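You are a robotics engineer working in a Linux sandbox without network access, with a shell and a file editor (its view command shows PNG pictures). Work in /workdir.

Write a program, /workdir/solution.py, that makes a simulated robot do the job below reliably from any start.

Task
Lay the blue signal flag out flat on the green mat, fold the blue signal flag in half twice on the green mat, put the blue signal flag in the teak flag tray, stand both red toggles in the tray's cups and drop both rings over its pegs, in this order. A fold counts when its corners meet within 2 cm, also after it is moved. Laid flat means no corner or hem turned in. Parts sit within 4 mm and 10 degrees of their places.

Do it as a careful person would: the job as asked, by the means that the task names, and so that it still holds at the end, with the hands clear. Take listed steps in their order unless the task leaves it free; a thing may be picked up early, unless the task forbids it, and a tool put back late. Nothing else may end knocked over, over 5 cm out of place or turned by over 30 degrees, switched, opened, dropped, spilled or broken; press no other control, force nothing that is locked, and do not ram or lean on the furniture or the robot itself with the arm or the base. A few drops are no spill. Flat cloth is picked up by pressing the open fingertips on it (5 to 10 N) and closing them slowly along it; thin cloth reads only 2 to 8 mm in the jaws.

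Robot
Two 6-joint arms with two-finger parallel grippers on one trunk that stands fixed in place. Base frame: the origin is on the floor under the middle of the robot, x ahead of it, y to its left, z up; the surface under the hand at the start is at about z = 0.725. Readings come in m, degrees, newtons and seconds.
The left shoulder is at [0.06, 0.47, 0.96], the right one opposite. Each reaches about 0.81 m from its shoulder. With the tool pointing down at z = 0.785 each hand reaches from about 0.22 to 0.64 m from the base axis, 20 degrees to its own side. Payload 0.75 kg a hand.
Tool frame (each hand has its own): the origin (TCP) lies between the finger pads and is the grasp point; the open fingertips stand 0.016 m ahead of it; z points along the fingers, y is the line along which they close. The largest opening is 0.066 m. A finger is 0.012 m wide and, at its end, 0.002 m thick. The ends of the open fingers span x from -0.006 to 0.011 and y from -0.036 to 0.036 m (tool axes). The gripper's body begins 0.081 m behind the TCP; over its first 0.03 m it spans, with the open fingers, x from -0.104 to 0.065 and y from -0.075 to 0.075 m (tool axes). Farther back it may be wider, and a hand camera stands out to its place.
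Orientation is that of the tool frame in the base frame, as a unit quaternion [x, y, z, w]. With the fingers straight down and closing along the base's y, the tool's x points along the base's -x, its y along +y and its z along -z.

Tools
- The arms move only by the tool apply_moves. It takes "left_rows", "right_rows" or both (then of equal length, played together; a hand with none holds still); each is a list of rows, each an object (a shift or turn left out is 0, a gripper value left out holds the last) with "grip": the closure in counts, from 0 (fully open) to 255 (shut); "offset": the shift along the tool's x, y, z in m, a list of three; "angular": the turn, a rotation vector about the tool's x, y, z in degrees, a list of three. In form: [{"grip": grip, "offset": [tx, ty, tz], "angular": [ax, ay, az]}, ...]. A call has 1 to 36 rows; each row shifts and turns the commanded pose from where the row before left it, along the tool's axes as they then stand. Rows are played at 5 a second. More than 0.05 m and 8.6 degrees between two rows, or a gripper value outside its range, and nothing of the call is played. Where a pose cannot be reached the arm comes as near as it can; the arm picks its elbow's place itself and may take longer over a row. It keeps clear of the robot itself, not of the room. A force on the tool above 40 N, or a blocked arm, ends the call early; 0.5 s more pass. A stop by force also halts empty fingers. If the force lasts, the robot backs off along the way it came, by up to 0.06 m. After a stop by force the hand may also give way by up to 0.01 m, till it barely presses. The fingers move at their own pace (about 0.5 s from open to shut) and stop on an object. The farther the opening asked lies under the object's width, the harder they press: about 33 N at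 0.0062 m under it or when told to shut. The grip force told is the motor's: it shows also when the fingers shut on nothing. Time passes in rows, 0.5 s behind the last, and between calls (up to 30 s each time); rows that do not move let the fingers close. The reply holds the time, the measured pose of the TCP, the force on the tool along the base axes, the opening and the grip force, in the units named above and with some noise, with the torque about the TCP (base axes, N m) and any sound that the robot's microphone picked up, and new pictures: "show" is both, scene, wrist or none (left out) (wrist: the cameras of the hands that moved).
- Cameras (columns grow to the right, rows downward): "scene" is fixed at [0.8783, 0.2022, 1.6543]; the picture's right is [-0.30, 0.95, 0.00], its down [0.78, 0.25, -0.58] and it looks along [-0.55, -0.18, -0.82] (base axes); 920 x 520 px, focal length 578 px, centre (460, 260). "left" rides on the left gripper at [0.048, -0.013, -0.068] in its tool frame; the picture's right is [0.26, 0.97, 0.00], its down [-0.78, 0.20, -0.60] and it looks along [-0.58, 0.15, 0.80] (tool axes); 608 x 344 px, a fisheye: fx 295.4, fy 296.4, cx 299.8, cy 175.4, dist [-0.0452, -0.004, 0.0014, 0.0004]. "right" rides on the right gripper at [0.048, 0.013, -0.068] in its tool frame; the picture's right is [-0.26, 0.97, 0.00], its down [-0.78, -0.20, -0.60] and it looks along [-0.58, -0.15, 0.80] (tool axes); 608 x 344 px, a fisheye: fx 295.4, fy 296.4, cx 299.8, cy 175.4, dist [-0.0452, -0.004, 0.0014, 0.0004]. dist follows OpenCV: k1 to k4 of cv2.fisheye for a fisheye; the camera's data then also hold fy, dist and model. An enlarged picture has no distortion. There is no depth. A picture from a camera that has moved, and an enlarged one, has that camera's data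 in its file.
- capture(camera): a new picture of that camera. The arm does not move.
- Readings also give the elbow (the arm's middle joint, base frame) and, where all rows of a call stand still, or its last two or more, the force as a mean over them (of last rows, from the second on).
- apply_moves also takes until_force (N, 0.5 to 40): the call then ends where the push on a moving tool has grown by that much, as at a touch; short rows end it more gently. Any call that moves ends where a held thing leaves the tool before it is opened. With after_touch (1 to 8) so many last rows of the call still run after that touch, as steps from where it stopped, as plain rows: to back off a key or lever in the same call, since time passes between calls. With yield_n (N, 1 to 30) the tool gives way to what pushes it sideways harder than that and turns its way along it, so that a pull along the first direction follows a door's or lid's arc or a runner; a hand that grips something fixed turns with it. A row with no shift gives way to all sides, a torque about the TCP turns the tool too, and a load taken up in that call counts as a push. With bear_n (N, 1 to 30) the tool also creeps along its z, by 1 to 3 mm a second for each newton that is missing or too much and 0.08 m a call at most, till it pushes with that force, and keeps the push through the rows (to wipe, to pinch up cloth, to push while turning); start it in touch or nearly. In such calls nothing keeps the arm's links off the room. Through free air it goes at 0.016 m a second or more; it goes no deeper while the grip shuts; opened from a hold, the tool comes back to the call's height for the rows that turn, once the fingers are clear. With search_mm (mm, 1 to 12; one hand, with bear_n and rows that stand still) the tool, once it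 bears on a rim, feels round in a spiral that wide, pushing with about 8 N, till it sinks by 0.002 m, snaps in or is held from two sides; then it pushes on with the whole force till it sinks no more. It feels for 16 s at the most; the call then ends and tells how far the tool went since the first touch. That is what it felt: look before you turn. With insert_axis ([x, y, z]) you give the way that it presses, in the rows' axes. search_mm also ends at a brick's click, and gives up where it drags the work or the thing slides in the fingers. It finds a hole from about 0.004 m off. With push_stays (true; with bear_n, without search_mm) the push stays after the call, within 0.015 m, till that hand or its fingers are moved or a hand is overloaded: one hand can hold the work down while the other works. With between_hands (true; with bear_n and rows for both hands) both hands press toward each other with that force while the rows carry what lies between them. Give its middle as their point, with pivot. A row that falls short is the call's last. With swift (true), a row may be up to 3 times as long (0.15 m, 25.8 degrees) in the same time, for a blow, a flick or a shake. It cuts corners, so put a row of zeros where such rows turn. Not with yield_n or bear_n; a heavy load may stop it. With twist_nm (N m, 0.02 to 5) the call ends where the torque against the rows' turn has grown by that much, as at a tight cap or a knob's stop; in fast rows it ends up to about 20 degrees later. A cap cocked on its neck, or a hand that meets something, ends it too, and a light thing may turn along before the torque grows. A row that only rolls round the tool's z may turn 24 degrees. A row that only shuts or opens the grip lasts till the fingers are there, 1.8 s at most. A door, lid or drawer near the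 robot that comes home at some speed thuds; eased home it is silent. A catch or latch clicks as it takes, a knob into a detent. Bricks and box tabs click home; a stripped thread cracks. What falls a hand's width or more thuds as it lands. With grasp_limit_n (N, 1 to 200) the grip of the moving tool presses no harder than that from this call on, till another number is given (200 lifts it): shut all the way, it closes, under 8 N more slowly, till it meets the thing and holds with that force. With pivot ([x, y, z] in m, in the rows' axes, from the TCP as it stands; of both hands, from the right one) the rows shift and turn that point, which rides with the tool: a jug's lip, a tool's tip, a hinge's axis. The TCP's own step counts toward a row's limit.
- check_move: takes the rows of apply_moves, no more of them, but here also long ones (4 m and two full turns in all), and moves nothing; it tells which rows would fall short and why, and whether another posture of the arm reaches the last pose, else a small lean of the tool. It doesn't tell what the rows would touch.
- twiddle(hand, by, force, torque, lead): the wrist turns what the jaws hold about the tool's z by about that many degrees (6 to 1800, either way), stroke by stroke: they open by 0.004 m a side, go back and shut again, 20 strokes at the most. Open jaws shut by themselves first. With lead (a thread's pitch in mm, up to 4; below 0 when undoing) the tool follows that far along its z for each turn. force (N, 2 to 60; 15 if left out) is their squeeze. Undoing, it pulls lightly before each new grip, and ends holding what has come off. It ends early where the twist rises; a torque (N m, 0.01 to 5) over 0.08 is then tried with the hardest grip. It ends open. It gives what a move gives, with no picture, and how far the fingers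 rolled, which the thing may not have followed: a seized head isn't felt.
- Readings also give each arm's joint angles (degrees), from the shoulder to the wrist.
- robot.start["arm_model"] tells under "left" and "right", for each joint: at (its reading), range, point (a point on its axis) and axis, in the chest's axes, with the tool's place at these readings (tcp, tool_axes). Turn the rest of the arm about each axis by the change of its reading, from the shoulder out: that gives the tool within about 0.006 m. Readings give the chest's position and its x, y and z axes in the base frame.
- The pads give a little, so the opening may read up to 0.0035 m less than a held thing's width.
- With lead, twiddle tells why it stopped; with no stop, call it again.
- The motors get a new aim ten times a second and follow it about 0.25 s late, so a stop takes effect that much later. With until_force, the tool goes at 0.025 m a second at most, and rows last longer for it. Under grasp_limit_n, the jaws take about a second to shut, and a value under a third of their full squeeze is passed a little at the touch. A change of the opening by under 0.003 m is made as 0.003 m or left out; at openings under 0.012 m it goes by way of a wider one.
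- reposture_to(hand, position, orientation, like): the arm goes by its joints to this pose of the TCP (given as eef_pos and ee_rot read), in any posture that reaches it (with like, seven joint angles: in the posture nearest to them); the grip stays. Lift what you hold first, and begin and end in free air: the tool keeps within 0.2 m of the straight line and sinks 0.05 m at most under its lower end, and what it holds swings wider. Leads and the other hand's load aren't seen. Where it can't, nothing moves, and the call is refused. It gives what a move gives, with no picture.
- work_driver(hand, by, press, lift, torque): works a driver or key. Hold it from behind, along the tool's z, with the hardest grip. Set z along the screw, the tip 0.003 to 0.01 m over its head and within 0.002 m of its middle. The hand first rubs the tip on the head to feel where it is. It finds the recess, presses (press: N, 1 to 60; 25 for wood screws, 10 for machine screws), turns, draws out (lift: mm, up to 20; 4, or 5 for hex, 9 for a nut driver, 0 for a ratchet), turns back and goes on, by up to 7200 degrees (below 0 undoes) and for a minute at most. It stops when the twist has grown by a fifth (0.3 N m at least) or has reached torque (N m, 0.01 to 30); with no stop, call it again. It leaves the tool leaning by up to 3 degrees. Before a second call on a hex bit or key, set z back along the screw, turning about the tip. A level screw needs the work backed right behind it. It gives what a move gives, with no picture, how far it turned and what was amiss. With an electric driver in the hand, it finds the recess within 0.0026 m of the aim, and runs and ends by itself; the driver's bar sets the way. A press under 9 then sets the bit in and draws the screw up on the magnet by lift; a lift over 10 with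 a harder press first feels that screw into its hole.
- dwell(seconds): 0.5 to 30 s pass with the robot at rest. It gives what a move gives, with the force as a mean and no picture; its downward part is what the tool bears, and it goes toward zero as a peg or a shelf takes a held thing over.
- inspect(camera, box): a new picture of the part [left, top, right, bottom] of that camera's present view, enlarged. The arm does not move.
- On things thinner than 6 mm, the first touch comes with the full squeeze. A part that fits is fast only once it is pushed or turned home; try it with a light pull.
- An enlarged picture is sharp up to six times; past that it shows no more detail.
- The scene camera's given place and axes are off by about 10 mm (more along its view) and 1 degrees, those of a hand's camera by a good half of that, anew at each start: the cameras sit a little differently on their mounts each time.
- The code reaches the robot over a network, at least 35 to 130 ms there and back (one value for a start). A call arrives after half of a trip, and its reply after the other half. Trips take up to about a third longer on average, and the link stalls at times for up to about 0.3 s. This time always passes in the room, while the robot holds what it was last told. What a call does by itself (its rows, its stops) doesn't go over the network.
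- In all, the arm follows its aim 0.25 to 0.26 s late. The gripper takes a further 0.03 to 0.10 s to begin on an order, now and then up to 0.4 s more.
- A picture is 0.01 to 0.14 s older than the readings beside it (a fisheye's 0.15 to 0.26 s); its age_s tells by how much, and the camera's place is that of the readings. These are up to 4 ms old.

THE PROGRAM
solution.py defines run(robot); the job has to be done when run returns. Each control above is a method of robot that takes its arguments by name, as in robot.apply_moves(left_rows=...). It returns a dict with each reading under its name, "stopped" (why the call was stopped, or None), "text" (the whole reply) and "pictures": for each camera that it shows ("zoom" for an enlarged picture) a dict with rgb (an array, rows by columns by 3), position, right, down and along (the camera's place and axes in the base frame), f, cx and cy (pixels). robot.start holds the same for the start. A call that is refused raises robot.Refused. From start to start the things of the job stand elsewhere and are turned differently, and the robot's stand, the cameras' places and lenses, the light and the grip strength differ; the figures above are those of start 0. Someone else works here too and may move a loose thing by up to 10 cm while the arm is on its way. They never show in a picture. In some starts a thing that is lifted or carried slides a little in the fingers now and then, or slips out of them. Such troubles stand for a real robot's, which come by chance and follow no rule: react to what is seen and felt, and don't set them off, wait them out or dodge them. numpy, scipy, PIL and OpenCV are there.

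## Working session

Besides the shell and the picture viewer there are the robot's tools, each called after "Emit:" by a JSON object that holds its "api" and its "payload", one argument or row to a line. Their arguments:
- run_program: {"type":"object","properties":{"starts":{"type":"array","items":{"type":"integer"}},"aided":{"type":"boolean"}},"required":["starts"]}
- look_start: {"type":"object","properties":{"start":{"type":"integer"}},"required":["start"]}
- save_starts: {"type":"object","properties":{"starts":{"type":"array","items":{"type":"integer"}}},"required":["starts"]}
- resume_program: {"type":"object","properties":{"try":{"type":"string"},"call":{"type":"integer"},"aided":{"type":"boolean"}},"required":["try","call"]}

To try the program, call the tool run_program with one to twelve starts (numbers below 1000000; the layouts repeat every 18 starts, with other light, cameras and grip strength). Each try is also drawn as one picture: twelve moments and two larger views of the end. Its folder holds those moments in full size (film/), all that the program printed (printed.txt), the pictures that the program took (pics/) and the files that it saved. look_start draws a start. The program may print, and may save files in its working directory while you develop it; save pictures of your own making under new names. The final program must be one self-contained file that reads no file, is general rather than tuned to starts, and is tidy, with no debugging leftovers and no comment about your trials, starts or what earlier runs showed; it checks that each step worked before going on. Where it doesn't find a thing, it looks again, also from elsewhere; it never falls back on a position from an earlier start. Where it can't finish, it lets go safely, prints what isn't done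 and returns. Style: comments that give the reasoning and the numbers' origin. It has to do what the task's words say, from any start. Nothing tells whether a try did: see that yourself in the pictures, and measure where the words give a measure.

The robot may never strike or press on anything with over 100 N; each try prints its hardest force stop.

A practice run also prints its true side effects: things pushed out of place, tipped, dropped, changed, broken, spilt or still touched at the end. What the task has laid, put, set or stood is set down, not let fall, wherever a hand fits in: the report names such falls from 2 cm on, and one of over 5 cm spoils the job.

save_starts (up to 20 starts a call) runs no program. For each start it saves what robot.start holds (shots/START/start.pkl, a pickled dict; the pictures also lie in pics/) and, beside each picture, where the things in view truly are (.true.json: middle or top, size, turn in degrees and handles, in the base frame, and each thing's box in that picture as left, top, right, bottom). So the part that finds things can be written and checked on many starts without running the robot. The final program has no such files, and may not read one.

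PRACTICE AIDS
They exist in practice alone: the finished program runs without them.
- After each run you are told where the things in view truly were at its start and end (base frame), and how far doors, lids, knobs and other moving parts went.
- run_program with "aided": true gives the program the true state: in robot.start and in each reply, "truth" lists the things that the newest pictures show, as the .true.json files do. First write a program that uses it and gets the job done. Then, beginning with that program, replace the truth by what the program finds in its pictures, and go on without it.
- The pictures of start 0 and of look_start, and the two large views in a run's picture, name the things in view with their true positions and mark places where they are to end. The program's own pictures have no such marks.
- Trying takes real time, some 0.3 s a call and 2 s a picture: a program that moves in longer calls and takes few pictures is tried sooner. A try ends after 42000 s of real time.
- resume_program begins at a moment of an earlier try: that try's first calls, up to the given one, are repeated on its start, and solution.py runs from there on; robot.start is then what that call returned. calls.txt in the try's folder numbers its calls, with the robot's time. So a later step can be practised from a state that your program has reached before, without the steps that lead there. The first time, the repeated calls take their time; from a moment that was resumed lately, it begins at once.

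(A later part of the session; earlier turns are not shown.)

```bash
cd /workdir; cat src/00_head.py src/10_geom.py src/20_arm.py
```

```text
"""Spread and fold the signal flag, stow it in the tray, then stow toggles and rings."""
import itertools

import cv2
import numpy as np
from scipy import ndimage
from scipy.optimize import least_squares
from scipy.spatial.transform import Rotation

TABLE = 0.725                      # height of the table top, from the job sheet
MAT = np.array([0.38, 0.46])       # the green mat, measured: depth and width
TIP = 0.016                        # the fingertips stand this far ahead of the TCP
JAW = 0.066                        # largest opening
UP = np.array([0.0, 0.0, 1.0])


class Trouble(Exception):
    """A step did not work and the program has no further way to try it."""
# ---------------------------------------------------------------- geometry

def unit(v):
    v = np.asarray(v, float)
    return v / (np.linalg.norm(v, axis=-1, keepdims=True) + 1e-12)


def turn(rotvec):
    return cv2.Rodrigues(np.asarray(rotvec, float))[0]


def rotvec(R):
    return Rotation.from_matrix(R).as_rotvec()


def frame(R, p):
    T = np.eye(4)
    T[:3, :3], T[:3, 3] = R, p
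    return T


def inverse(T):
    return frame(T[:3, :3].T, -T[:3, :3].T @ T[:3, 3])


def apply(T, points):
    return np.asarray(points, float) @ T[:3, :3].T + T[:3, 3]


def nudge(six):
    """A small rigid motion: rotation vector, then shift."""
    return frame(turn(six[:3]), six[3:])


def shifted(T, shift):
    return frame(T[:3, :3], T[:3, 3] + shift)


def between(A, B, s):
    """The pose a share s of the way from A to B."""
    R = A[:3, :3] @ turn(s * rotvec(A[:3, :3].T @ B[:3, :3]))
    return frame(R, (1 - s) * A[:3, 3] + s * B[:3, 3])


def heading(degrees):
    a = np.radians(degrees)
    return np.array([np.cos(a), np.sin(a), 0.0])


def bearing(v):
    return np.degrees(np.arctan2(v[1], v[0]))


def wrapped(degrees, period=360.0):
    return (degrees + period / 2) % period - period / 2


def at(xy, z):
    return np.array([xy[0], xy[1], z], float)


def attitude(yaw, lean=0.0, roll=0.0):
    """Tool axes for fingers that point down and lean toward the bearing yaw.

    The jaws close square to that bearing, and the hand camera looks along it.
    """
    fingers_down = np.diag([-1.0, 1.0, -1.0])
    return Rotation.from_euler("ZYX", [yaw, -lean, roll], degrees=True).as_matrix() @ fingers_down


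def tips_at(point, R):
    """The tool pose that puts the middle of the fingertips on a point."""
    return frame(R, np.asarray(point, float) - TIP * R[:, 2])


def tips_of(T):
    return T[:3, 3] + TIP * T[:3, 2]


# ---------------------------------------------------------------- pictures

class View:
    """A picture with its lens and the camera's calibrated pose."""

    def __init__(self, picture, owner, joints=None):
        self.rgb = (np.asarray(picture["rgb"]) * owner.balance).astype(np.float32)
        self.focal = np.array([picture["f"], picture.get("fy", picture["f"])])
        self.centre = np.array([picture["cx"], picture["cy"]]) - 0.5
        self.dist = picture["dist"] if picture.get("model") == "fisheye" else None
        u, _, v = np.linalg.svd(np.array([picture[k] for k in ("right", "down", "along")]).T)
        self.told = frame(u @ v, picture["position"])
        self.owner, self.joints = owner, joints
        self.place()

    def place(self):
        self.pose = self.owner.camera_pose(self.told, self.joints)
        self.eye = self.pose[:3, 3]

    def _bend(self, angle):
        return 1 + sum(k * angle ** (2 * i + 2) for i, k in enumerate(self.dist))

    def own_rays(self, pixels):
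        xy = (np.asarray(pixels, float) - self.centre) / self.focal
        if self.dist is None:
            return unit(np.concatenate([xy, np.ones_like(xy[..., :1])], -1))
        angle = bent = np.linalg.norm(xy, axis=-1, keepdims=True)
        for _ in range(8):
            angle = bent / self._bend(angle)
        return np.concatenate([unit(xy) * np.sin(angle), np.cos(angle)], -1)

    def rays(self, pixels):
        return self.own_rays(pixels) @ self.pose[:3, :3].T

    def on_level(self, pixels, z):
        d = self.rays(pixels)
        return self.eye + d * (z - self.eye[2]) / np.minimum(d[..., 2:], -1e-3)

    def pixels(self, points):
        c = apply(inverse(self.pose), points)
        if self.dist is None:
            return c[..., :2] / np.maximum(c[..., 2:], 1e-3) * self.focal + self.centre
        angle = np.arctan2(np.linalg.norm(c[..., :2], axis=-1, keepdims=True), c[..., 2:])
        return unit(c[..., :2]) * angle * self._bend(angle) * self.focal + self.centre

    def shows(self, points, margin=0):
        p = self.pixels(points)
        size = np.array(self.rgb.shape[1::-1])
        return np.all((p >= margin) & (p <= size - 1 - margin), axis=-1)


class Plan:
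    """A picture redrawn as seen from straight above, on the level z."""

    def __init__(self, view, middle, half, z, step=0.001):
        self.step, self.z = step, z
        self.origin = np.asarray(middle[:2], float) - half
        n = np.round(2 * np.broadcast_to(half, 2) / step).astype(int) + 1
        grid = np.stack(np.meshgrid(np.arange(n[0]), np.arange(n[1])), -1)
        self.points = self.world(grid)
        p = view.pixels(self.points).astype(np.float32)
        self.rgb = cv2.remap(view.rgb, p[..., 0], p[..., 1], cv2.INTER_LINEAR)

    def world(self, cells):
        xy = np.asarray(cells, float) * self.step + self.origin
        return np.concatenate([xy, np.full_like(xy[..., :1], self.z)], -1)

    def cells(self, points):
        return (np.asarray(points, float)[..., :2] - self.origin) / self.step


def sample(image, pixels):
    """Bilinear values of an image at pixel positions."""
    where = [pixels[..., 1], pixels[..., 0]]
    if image.ndim == 2:
        return ndimage.map_coordinates(image, where, order=1, mode="nearest")
    return np.stack([sample(image[..., k], pixels) for k in range(image.shape[2])], -1)


def smooth(rgb, sigma=1.0):
    return cv2.GaussianBlur(rgb.astype(np.float32), (0, 0), sigma)


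def edges(grey, least):
    """Sub-pixel edge points of a smooth image, with normals toward the brighter side."""
    gx, gy = cv2.Sobel(grey, cv2.CV_32F, 1, 0) / 8, cv2.Sobel(grey, cv2.CV_32F, 0, 1) / 8
    slope = np.hypot(gx, gy)
    v, u = np.nonzero(slope > least)
    p, n, here = np.c_[u, v].astype(float), unit(np.c_[gx[v, u], gy[v, u]]), slope[v, u]
    a, b = sample(slope, p - n), sample(slope, p + n)
    crest = (here >= a) & (here > b)
    p += n * (0.5 * (a - b) / np.minimum(a + b - 2 * here, -1e-6))[:, None]
    return p[crest], n[crest]


def blobs(mask, least=1):
    """The connected parts of a mask with at least so many pixels, largest first."""
    _, labels, stats, _ = cv2.connectedComponentsWithStats(mask.astype(np.uint8))
    area = stats[:, cv2.CC_STAT_AREA]
    return [labels == i for i in np.argsort(-area) if i > 0 and area[i] >= least]


def disc(radius):
    return cv2.getStructuringElement(cv2.MORPH_ELLIPSE, (2 * radius + 1, 2 * radius + 1))


def opened(mask, radius):
    return cv2.morphologyEx(mask.astype(np.uint8), cv2.MORPH_OPEN, disc(radius)) > 0


def closed(mask, radius):
    return cv2.morphologyEx(mask.astype(np.uint8), cv2.MORPH_CLOSE, disc(radius)) > 0


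def grown(mask, radius):
    return cv2.dilate(mask.astype(np.uint8), disc(radius)) > 0


def channels(rgb):
    return np.moveaxis(np.asarray(rgb, np.float32) + 1, -1, 0)


# Colours are told by ratios of the channels, which hold under any brightness.
def is_green(rgb):
    r, g, b = channels(rgb)
    return (g > 1.15 * r) & (g > 1.08 * b) & (g > 30)


def is_blue(rgb):
    r, g, b = channels(rgb)
    return (b > 1.9 * r) & (b > 1.5 * g) & (b > 40)


def is_red(rgb):
    r, g, b = channels(rgb)
    return (r > 2.0 * g) & (r > 1.8 * b) & (g < 1.45 * b + 6) & (r > 50)
# ---------------------------------------------------------------- arms and cameras

HAND = 0.2      # from the wrist's centre to the TCP, as in the arm model
# How far each joint trails its command through friction, measured in free air.
STICTION = np.radians([0.17, 0.9, 0.5, 0.3, 0.5, 0.35])
# The torque per radian of lead, from how far the hand gives under a known push.
STIFFNESS = np.array([200.0, 200.0, 170.0, 30.0, 45.0, 30.0])


class SceneCamera:
    name = "scene"

    def __init__(self):
        self.mount, self.balance = np.zeros(6), np.ones(3)

    def camera_pose(self, told, joints):
        return told @ nudge(self.mount)


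class Arm:
    """One arm: its kinematics, its calibration and the pose last commanded.

    The readings come from the motors, so the true pose is that of joints which
    stand off by small constant angles. All callers work in true poses.
    """

    def __init__(self, name, start):
        self.name, self.side = name, 1 if name == "left" else -1
        model = start["arm_model"][name]
        self.real = [j for j, axis in enumerate(model["axis"]) if np.any(axis)]
        chest = frame(np.array(start["chest axes"]).T, start["chest position"])
        self.axes = unit(np.array(model["axis"])[self.real] @ chest[:3, :3].T)
        self.points = apply(chest, np.array(model["point"])[self.real])
        self.zero = np.radians(model["at"])[self.real]
        self.limits = np.radians(model["range"])[self.real]
        u, _, v = np.linalg.svd(np.array(model["tool_axes"]).T)
        self.home = chest @ frame(u @ v, model["tcp"])
        self.shoulder = self.points[1]
        self.offsets, self.mount, self.balance = np.zeros(6), np.zeros(6), np.ones(3)
        self.joints = self.zero
        self.read(start)
        self.command, self.grip, self.push = self.joints, 0.0, np.zeros(3)

    def read(self, reply):
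        def get(key):
            return reply[f"{self.name}_{key}"]
        self.told = frame(Rotation.from_quat(get("ee_rot")).as_matrix(), get("eef_pos"))
        # The pose is read more finely than the joint angles, so these are refined from it.
        self.joints = self.solve(self.told, np.radians(get("joint angles"))[self.real])[0]
        self.width, self.force = get("grip_width"), np.array(get("ft_force"))

    def chain(self, q):
        """Tool pose, joint axes and a point on each axis at the joint angles q."""
        T, axes, points = np.eye(4), [], []
        for axis, point, angle in zip(self.axes, self.points, q - self.zero):
            axes.append(T[:3, :3] @ axis)
            points.append(T[:3, :3] @ point + T[:3, 3])
            R = turn(axis * angle)
            T = T @ frame(R, point - R @ point)
        return T @ self.home, np.array(axes), np.array(points)

    def solve(self, goal, q=None):
        """Joint angles for a tool pose by damped Newton steps, and whether they reach it."""
        q = np.array(self.joints if q is None else q)
        for _ in range(60):
            T, axes, points = self.chain(q)
            # The hand's length weighs turns against shifts.
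            miss = np.r_[goal[:3, 3] - T[:3, 3], HAND * rotvec(goal[:3, :3] @ T[:3, :3].T)]
            if np.linalg.norm(miss) < 5e-5:
                return q, True
            J = np.c_[np.cross(axes, T[:3, 3] - points), HAND * axes].T
            step = np.linalg.solve(J.T @ J + 1e-5 * np.eye(6), J.T @ miss)
            q = np.clip(q + step * min(1, 0.3 / np.abs(step).max()), *self.limits.T)
        return q, False

    def posture(self, goal):
        """The usual joint angles (elbow up, wrist bent down) for a pose, or None."""
        azimuth = self.outward(goal[:3, 3] - HAND * goal[:3, 2])
        roll = wrapped(bearing(goal[:3, 1]) - 90 - azimuth)
        q, reached = self.solve(goal, np.radians([-self.side * azimuth, 20, 100, 0, 60,
                                                  self.side * roll]))
        return q if reached else None

    def error(self, q):
        """What turns a pose as read at the joint angles q into the true one."""
        return self.chain(q + self.offsets)[0] @ inverse(self.chain(q)[0])

    def camera_pose(self, told, joints):
        return self.error(joints) @ told @ nudge(self.mount)

    @property
    def pose(self):
        return self.chain(self.joints + self.offsets)[0]

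    def outward(self, point):
        return bearing(np.asarray(point)[:2] - self.shoulder[:2])

    def stretch(self, goal):
        """Distance from shoulder to wrist; the arm is straight at 0.606 m."""
        return np.linalg.norm(goal[:3, 3] - HAND * goal[:3, 2] - self.shoulder)

    def line(self, goals, counts):
        """Joint angles (as read) along straight lines through true poses."""
        q, last, track = self.joints + self.offsets, self.pose, []
        for goal, n in zip(goals, counts):
            for i in range(n):
                q = self.solve(between(last, goal, (i + 1) / n), q)[0]
                track.append(q - self.offsets)
            last = goal
        return track

    def bend(self, q, force):
        """The lead of each joint that makes the fingertips push with this force."""
        T, axes, points = self.chain(q)
        return np.cross(axes, tips_of(T) - points) @ force / STIFFNESS

    def commands(self, track, push):
        """Joint commands for a track: each joint is led by as much as friction holds it back.

        The push of the fingertips changes to the new one over the first rows.
        """
        lead = self.command - self.joints - self.bend(self.joints, self.push)
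        last, out = self.joints, []
        for i, q in enumerate(track):
            lead = np.clip(lead + 6 * (q - last), -STICTION, STICTION)
            share = min(1, (i + 1) / min(len(track), 3))
            out.append(q + lead + self.bend(q, self.push + share * (push - self.push)))
            last = q
        self.push = push
        return out

    def reckon(self, track):
        """Correct the command, which the robot does not report, after a move in free air.

        Pressing and stops shift it, but a joint that has just moved trails it by its stiction.
        """
        lead = self.command - self.joints
        lately = track[-1] - track[max(len(track) - 4, 0)]
        lead = np.where(np.abs(lately) > 1.5 * STICTION, np.sign(lately) * STICTION, lead)
        self.command = self.joints + np.clip(lead, -2 * STICTION, 2 * STICTION)


class Rig:
    """Both arms and the three cameras behind the robot's calls."""

    def __init__(self, robot):
        self.robot = robot
        self.left, self.right = self.arms = [Arm(n, robot.start) for n in ("left", "right")]
        self.scene = SceneCamera()
        self.reply = robot.start

    def look(self, camera, box=None):
        if box is None:
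            picture = self.robot.capture(camera=camera.name)["pictures"][camera.name]
        else:
            box = [int(round(b)) for b in box]
            picture = self.robot.inspect(camera=camera.name, box=box)["pictures"]["zoom"]
        return View(picture, camera, getattr(camera, "joints", None))

    def play(self, commands, grips=None, **options):
        """Send each arm through its list of joint commands, one row each."""
        rows = {arm: [] for arm in commands}
        for k in range(len(next(iter(commands.values())))):
            ends = {arm: (arm.chain(arm.command)[0], arm.chain(c[k])[0]) for arm, c in commands.items()}
            # A row may shift by 0.05 m and turn by 8.6 degrees; swift ones by three times that.
            scale = 3 if options.get("swift") else 1
            n = max(count_rows(A, B, 0.049 * scale, 0.148 * scale) for A, B in ends.values())
            for arm, (A, B) in ends.items():
                arm.command = commands[arm][k]
                for i in range(n):
                    step = inverse(between(A, B, i / n)) @ between(A, B, (i + 1) / n)
                    rows[arm].append({"offset": step[:3, 3].round(6).tolist(),
                                      "angular": np.degrees(rotvec(step[:3, :3])).round(4).tolist()})
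                    if grips and arm in grips:
                        arm.grip = rows[arm][-1]["grip"] = float(grips[arm][k])
        for first in range(0, len(rows[arm]), 36):
            part = {a.name + "_rows": r[first:first + 36] for a, r in rows.items()}
            self.reply = self.robot.apply_moves(**part, **options)
            for arm in self.arms:
                arm.read(self.reply)
            if self.reply["stopped"]:
                for arm in commands:
                    arm.command = arm.joints
                break
        return self.reply

    def run(self, tracks, rest=0, free=True, jaws=None, push=None, **options):
        """Follow joint tracks, while the jaws go evenly to the given openings."""
        count = len(next(iter(tracks.values())))
        grips = {arm: np.linspace(arm.grip, 255 * (1 - width / JAW), count + 1)[1:]
                 for arm, width in (jaws or {}).items()}
        commands = {arm: arm.commands(track, push[arm] if push else np.zeros(3))
                    for arm, track in tracks.items()}
        starts = {arm: arm.joints for arm in tracks}
        reply = self.play({arm: c + c[-1:] * rest for arm, c in commands.items()},
                          {arm: np.r_[g, [g[-1]] * rest] for arm, g in grips.items()}, **options)
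        if free and not push and not reply["stopped"] and "bear_n" not in options:
            for arm, track in tracks.items():
                arm.reckon([starts[arm]] + track)
        return reply

    def move(self, paths, speed=0.15, **options):
        """Move on straight lines through true poses, the arms in step; speed is in m/s."""
        paths = {arm: p if isinstance(p, list) else [p] for arm, p in paths.items()}
        counts = np.max([[count_rows(A, B, speed / 5, 0.13) for A, B in zip([arm.pose] + p, p)]
                         for arm, p in paths.items()], axis=0)
        return self.run({arm: arm.line(p, counts) for arm, p in paths.items()}, **options)

    def settle(self, goals, within=0.001, tries=6, level=False):
        """Work off what is left between the hands and their goals; level: sideways only."""
        for _ in range(tries):
            commands = {}
            for arm, goal in goals.items():
                miss = (tips_of(goal) - tips_of(arm.pose)) * [1, 1, 0.3 if level else 1]
                twist = rotvec(goal[:3, :3] @ arm.pose[:3, :3].T)
                if np.linalg.norm(miss) > within or np.linalg.norm(twist) > 0.02:
                    step = arm.line([goal], [1])[0] - arm.joints
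                    lead = arm.command - arm.joints
                    # A joint that has to turn back is first freed of most of its old lead.
                    back = (np.abs(step) > 0.15 * STICTION) & (lead * np.sign(step) < 0.5 * STICTION)
                    lead = np.where(back, 0.5 * STICTION * np.sign(step), lead)
                    commands[arm] = [arm.joints + lead + step]
            if not commands:
                return True
            self.play(commands)
        return False

    def hold(self, arms, rows, jaws=None, **options):
        """Stand still for so many rows, while the jaws go to the given openings."""
        grips = {arm: np.linspace(arm.grip, 255 * (1 - width / JAW), rows + 1)[1:]
                 for arm, width in (jaws or {}).items()}
        return self.play({arm: [arm.command] * rows for arm in arms}, grips, **options)


def count_rows(A, B, shift, twist):
    """How many rows lead from one pose to another within these steps."""
    return int(np.ceil(max(np.linalg.norm(B[:3, 3] - A[:3, 3]) / shift,
                           np.linalg.norm(rotvec(A[:3, :3].T @ B[:3, :3])) / twist, 1)))
```

```bash
cd /workdir; cat src/25_clear.py src/30_calib.py src/40_touch.py
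```

```text
# ---------------------------------------------------------------- reach and clearance

PLATFORM = np.array([0.18, 0.835])     # front and top of the robot's own platform, as pictured
# The hand as boxes (low corner, high corner) in tool axes, measured in pictures:
# rail, body and wrist, stalk, the box on it, and the camera.
HAND_BOXES = np.array([
    [[-0.028, -0.076, -0.100], [0.028, 0.076, -0.074]],
    [[-0.030, -0.028, -0.225], [0.030, 0.028, -0.074]],
    [[-0.070, -0.020, -0.140], [-0.030, 0.020, -0.100]],
    [[-0.110, -0.026, -0.138], [-0.064, 0.026, -0.094]],
    [[0.028, -0.026, -0.094], [0.063, 0.026, -0.066]]])


def finger_points(opening):
    """Points along the edges of both fingers, which widen and thicken from tip to root."""
    return np.array([[0.0025 + sx * (0.006 + 0.022 * s), sy * (opening / 2 + t * (0.002 + 0.025 * s)),
                      TIP - 0.075 * s]
                     for s in np.linspace(0, 1, 9) for sx in (-1, 1) for sy in (-1, 1) for t in (0, 1)])


BODY_POINTS = np.array([low + share * (high - low) for low, high in HAND_BOXES
                        for share in itertools.product(np.linspace(0, 1, 4), repeat=3)])


def platform_gap(T):
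    p = apply(T, BODY_POINTS)
    return np.maximum(p[:, 0] - PLATFORM[0], p[:, 2] - PLATFORM[1]).min()


def hand_gap(A, B):
    """The least distance between the bodies of two hands."""
    def one_way(T):
        p = apply(T, BODY_POINTS)[:, None]
        out = np.maximum(HAND_BOXES[:, 0] - p, p - HAND_BOXES[:, 1])
        return np.linalg.norm(np.maximum(out, 0), axis=-1).min()
    return min(one_way(inverse(A) @ B), one_way(inverse(B) @ A))
# ---------------------------------------------------------------- calibration on the mat

# The corner of each open fingertip that is nearest to the hand camera, in tool axes.
TIP_CORNERS = np.array([[0.0085, -0.0334, TIP], [0.0085, 0.0334, TIP]])


class Mat:
    """The mat's rectangle: middle x, y and turn. Its axes are ahead and to the left."""

    def __init__(self, x, y, yaw):
        self.place = np.array([x, y, yaw], float)

    @property
    def pose(self):
        return frame(turn(UP * self.place[2]), at(self.place, TABLE))

    @property
    def corners(self):
        signs = np.array([[-1, -1], [1, -1], [1, 1], [-1, 1]])
        return apply(self.pose, np.c_[signs * MAT / 2, np.zeros(4)])


def find_mat(view):
    """The mat as the smallest rectangle round its green, or None."""
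    plan = Plan(view, (0.5, 0.0), np.array([0.35, 0.6]), TABLE, 0.003)
    rgb = smooth(plan.rgb)
    parts = blobs(closed(opened(is_green(rgb), 1) | is_blue(rgb), 3))
    if not parts:
        return None
    green = plan.points[parts[0] & is_green(rgb)][:, :2].astype(np.float32)
    if len(green) < 1000:
        return None
    middle, size, angle = cv2.minAreaRect(green)
    if np.abs(np.sort(size) - MAT).max() > 0.06:
        return None
    return Mat(*middle, np.radians(wrapped(angle + (90 if size[0] > size[1] else 0), 180)))


class MatEdges:
    """The points of one picture where green borders on the grey table."""

    def __init__(self, view):
        self.view = view
        rgb = smooth(view.rgb)
        p, n = edges(rgb[..., 0] + rgb[..., 2], 5)
        inside, outside = sample(rgb, p - 3.5 * n) + 1, sample(rgb, p + 3.5 * n) + 1
        # The table is 1.44 times as bright as the mat in green, and a further 1.23 and
        # 1.19 times in red and blue, whatever the camera's colour cast.
        gain = outside / inside
        gain[:, ::2] /= gain[:, 1:2]
        keep = np.all(np.abs(gain - [1.24, 1.46, 1.19]) < [0.11, 0.22, 0.08], axis=1)
        self.p, self.n, self.table = p[keep][::3], n[keep][::3], outside[keep][::3]
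        self.rays = view.own_rays(self.p)
        self.side = np.full(len(self.p), -1)

    def angles(self, corners):
        """The angle by which each point's ray misses each side of the mat."""
        a = apply(inverse(self.view.pose), corners)
        return self.rays @ unit(np.cross(a, np.roll(a, -1, 0))).T

    def match(self, corners, tolerance):
        """Give each point the side of the mat that it runs along, if it is near enough."""
        here, out, along = (self.view.on_level(self.p + d, TABLE)
                            for d in (0, self.n, self.n[:, ::-1] * [-1, 1]))
        sides = np.roll(corners, -1, 0) - corners
        reach = (here @ sides.T - np.sum(corners * sides, 1)) / np.sum(sides ** 2, 1)
        fits = ((np.abs(unit(along - here) @ unit(sides).T) > 0.93) & (np.abs(reach - 0.5) < 0.6)
                & ((out - here) @ np.cross(sides, UP).T > 0))
        miss = np.where(fits, np.abs(self.angles(corners)), np.inf)
        self.side = np.where(miss.min(1, initial=np.inf) < tolerance, miss.argmin(1), -1)

    def misses(self, corners):
        used = self.side >= 0
        return self.angles(corners)[used, self.side[used]] * 300       # in pixels of a hand camera


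def fit_line(points):
    """A line through 2-D points as (normal, offset)."""
    middle = points.mean(0)
    normal = np.linalg.svd(points - middle, full_matrices=False)[2][1]
    return normal, normal @ middle


def find_fingertips(views):
    """Pixels of the two fingertip corners, and the mask of the open fingers.

    Over pictures from several poses only the fingers stay black throughout.
    """
    value = smooth(np.max([v.rgb for v in views], axis=0).max(2), 0.8)
    dark, light = np.percentile(value, 15), np.percentile(value[:100, 200:400], 10)
    black = value < (dark + light) / 2
    rim, normal = edges(value, 8)
    rim = rim[sample(value, rim - 3 * normal) < (dark + light) / 2]
    tips = []
    # The fingers reach in from both sides; their corners are the extremes up and inward.
    for inward, columns in ((1, slice(120, 300)), (-1, slice(300, 490))):
        window = np.zeros_like(black)
        window[:, columns] = opened(black, 1)[:, columns]
        fingers = blobs(window, 2000)
        if not fingers:
            return None, black
        p = np.argwhere(fingers[0])[:, ::-1]
        way = unit([0.6 * inward, -1])
        corner = p[np.argmax(p @ way)]
        off = rim - corner
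        near = np.abs(np.linalg.norm(off, axis=1) - 9) < 5
        flank = off @ [way[1], -way[0]] > 0
        if min(np.sum(near & flank), np.sum(near & ~flank)) < 5:
            return None, black
        normals, offsets = zip(fit_line(rim[near & flank]), fit_line(rim[near & ~flank]))
        tips.append(np.linalg.solve(normals, offsets))
    return np.array(tips), black


def adjust(rig, mat, seen, fingertips):
    """Fit the mat's place, the joint offsets and the camera mounts to all that was seen."""
    # Each unknown with how far it is expected to be off (m and radians); the
    # figures for joints and mounts follow the robot's data sheet.
    hand_mount = [0.012] * 3 + [0.006] * 3
    unknowns = [(mat, "place", [1.0] * 3), (rig.scene, "mount", [0.02] * 3 + [0.012] * 3)]
    for arm in rig.arms:
        unknowns += [(arm, "offsets", [0.015] * 3 + [0.04] * 3), (arm, "mount", hand_mount)]
    spread = np.concatenate([s for _, _, s in unknowns])
    guess = np.r_[mat.place, np.zeros(len(spread) - 3)]

    def misses(x):
        rest = x * spread + guess
        for owner, name, s in unknowns:
            setattr(owner, name, rest[:len(s)])
            rest = rest[len(s):]
        corners, out = mat.corners, [x]
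        for e in seen:
            e.view.place()
            # Play in the joints moves a whole picture, so its points count as a few only.
            out.append(e.misses(corners) * 0.5)
        for view, tool, pixels in fingertips:
            camera = inverse(tool) @ view.told @ nudge(view.owner.mount)
            ahead = unit(apply(inverse(camera), TIP_CORNERS))
            out.append(np.tile((ahead - view.own_rays(pixels)).ravel() * 300, 4))
        return np.concatenate(out)

    x = (np.concatenate([getattr(o, n) for o, n, _ in unknowns]) - guess) / spread
    for tolerance in (0.16, 0.06, 0.02, 0.008):
        misses(x)
        for e in seen:
            e.match(mat.corners, tolerance)
        x = least_squares(misses, x, loss="soft_l1", x_scale="jac", max_nfev=12).x
    misses(x)


# Poses from which the left hand looks at the mat (the right one mirrors them):
# x, y from the mat's middle line, z, yaw, lean, roll. They differ in every joint,
# so that each joint's offset shows, and they span the places where the hand works.
CALIBRATION_POSES = [
    (0.32, 0.17, 1.00, -10, -15, 0),
    (0.29, 0.16, 0.85, 20, -5, -15),
    (0.30, 0.20, 0.84, -40, 20, 5),
    (0.42, 0.18, 0.85, -125, 0, 0),
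    (0.42, 0.21, 0.96, -95, -10, -10),
    (0.45, 0.36, 0.90, -115, 5, 15),
    (0.30, 0.38, 0.85, -65, 10, -10),
]


def calibrate(rig):
    """Find the mat, and with it the true poses of both hands and of all cameras."""
    scene = View(rig.robot.start["pictures"]["scene"], rig.scene)
    mat = find_mat(scene)
    seen, fingertips = [MatEdges(scene)], []
    for x, y, z, yaw, lean, roll in CALIBRATION_POSES:
        poses = {arm: frame(attitude(arm.side * yaw, lean, arm.side * roll),
                            [x, mat.place[1] + arm.side * y, z]) for arm in rig.arms}
        reply = rig.move(poses, 0.23, rest=2, show="wrist")
        seen += [MatEdges(View(reply["pictures"][arm.name], arm, arm.joints)) for arm in rig.arms]
    for arm in rig.arms:
        views = [e.view for e in seen if e.view.owner is arm]
        pixels, arm.fingers = find_fingertips(views)
        fingertips.append((views[-1], arm.told, pixels))
    adjust(rig, mat, seen, fingertips)
    for camera in [rig.scene] + rig.arms:
        table = np.vstack([e.table[e.side >= 0] for e in seen if e.view.owner is camera])
        camera.balance = np.median(table[:, 1:2] / table, axis=0)
    return mat
# ---------------------------------------------------------------- handling cloth

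def lifted(poses, height):
    return {arm: shifted(T, UP * height) for arm, T in poses.items()}


def resting(T):
    """The pose raised so that the lowest edge of leaning fingertips is where their middle was."""
    return shifted(T, -UP * min(x * T[2, 0] for x in (-0.0035, 0.0085)))


def press(rig, goals, force, opening=JAW, clear=0.005, within=0.0012):
    """Set the fingertips down on their goals, from so far above, and bear on them."""
    goals = {arm: resting(T) for arm, T in goals.items()}
    rig.move(lifted(goals, clear + 0.025), 0.2, jaws={arm: opening for arm in goals})
    rig.move(lifted(goals, clear), 0.05, free=False)
    logarm(rig,'down',lifted(goals,clear))
    rig.settle(lifted(goals, clear), within, tries=3, level=True)
    rig.move(lifted(goals, 0.0005), 0.03, free=False)
    logarm(rig,'touch',goals)
    bear(rig, {arm: force for arm in goals})
    logarm(rig,'bear',goals)


def bear(rig, forces):
    """Push straight down until each hand feels its force."""
    asked = dict(forces)
    for _ in range(4):
        rig.run({arm: [arm.joints] * 2 for arm in forces}, rest=1,
                push={arm: -UP * f for arm, f in asked.items()})
        # On the way down the joints' friction adds about 2 N to the reading.
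        felt = {arm: arm.force[2] - 2.0 for arm in forces}
        log('   felt',[round(f,1) for f in felt.values()],[round(f,1) for f in asked.values()])
        if all(-0.2 < felt[arm] / f - 1 < 0.7 for arm, f in forces.items()):
            return
        for arm, f in forces.items():
            asked[arm] = np.clip(asked[arm] + 0.5 * (f - felt[arm]), 0.6 * f, 1.6 * f)


def slope(arm):
    """How far the line between the fingertips is off level, in radians."""
    return np.arcsin(arm.pose[2, 1])


def levelling(arm, aim=0.0):
    """The command that brings the slope to its aim by the wrist alone and leaves it at ease."""
    T, axes, _ = arm.chain(arm.joints + arm.offsets)
    step = np.linalg.solve(axes[3:].T, (aim - slope(arm)) * unit(np.cross(T[:3, 1], UP)))
    lead = step + STICTION[3:] * np.clip(step / 0.003, -1, 1)
    return np.r_[arm.command[:3], (arm.joints + arm.bend(arm.joints, arm.push))[3:] + lead]


def stroke(rig, arms, openings, force, aims=None):
    """Slide the bearing fingertips through these openings, in stages, levelling as they go."""
    for stage in openings:
        for _ in range(3):
            commands = {arm: [levelling(arm, aims[arm] if aims else 0.0)] * len(stage) for arm in arms}
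            reply = rig.play(commands, {arm: [255 * (1 - w / JAW) for w in stage] for arm in arms})
            log('   stroke',stage,[f"{a.name[0]} {np.degrees(slope(a)):.2f} z{(tips_of(a.pose)[2]-TABLE)*1000:.1f} F{a.force[2]:.0f} w{a.width*1000:.1f}" for a in arms],(reply['stopped'] or '')[:60])
            if not reply["stopped"]:
                break
            # The cloth creeping under the pads can read as a slip, which ends the call and the push.
            for arm in arms:
                arm.push = np.zeros(3)
            stage = stage[-1:] if len(stage) < 3 else [w for w in stage if w < max(a.width for a in arms)] or stage[-1:]
            bear(rig, {arm: force for arm in arms})


SHUTTING = [[JAW], [0.060], [0.053], [0.043], [0.03, 0.016, 0, 0]]


def pinch(rig, arms, force, aims=None):
    """Shut the jaws along the cloth. Steps of 12 mm are slow enough and keep the grip firm."""
    stroke(rig, arms, SHUTTING, force, aims)


def drag(rig, goals, force, speed=0.05):
    """Slide the bearing fingertips to new places; the cloth goes with them."""
    push = {arm: force * (0.5 * unit((tips_of(T) - tips_of(arm.pose)) * [1, 1, 0]) - UP)
            for arm, T in goals.items()}
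    rig.move({arm: tips_at(at(tips_of(T), tips_of(arm.pose)[2]), T[:3, :3])
              for arm, T in goals.items()}, speed, push=push)
    logarm(rig,'drag',goals)


class Bar:
    """The hands that hold one fold, moved as if they were joined by a bar."""

    def __init__(self, poses, way):
        self.poses, self.way = poses, way
        self.middle = at(np.mean([tips_of(T) for T in poses.values()], axis=0), TABLE)

    def at(self, xy, height, swing=0.0, tilt=0.0, lean=0.0):
        """Poses with the bar swung about the vertical, and the fingers tilted to trail."""
        R = turn(UP * np.radians(swing)) @ turn(np.cross(UP, self.way) * np.radians(tilt))
        move = frame(R, at(xy, TABLE + height)) @ frame(np.eye(3), -self.middle)
        more = turn([0, -np.radians(lean), 0])
        return {arm: move @ tips_at(tips_of(T), T[:3, :3] @ more) for arm, T in self.poses.items()}

    def path(self, stations):
        poses = [self.at(*s) for s in stations]
        return {arm: [p[arm] for p in poses] for arm in self.poses}
```

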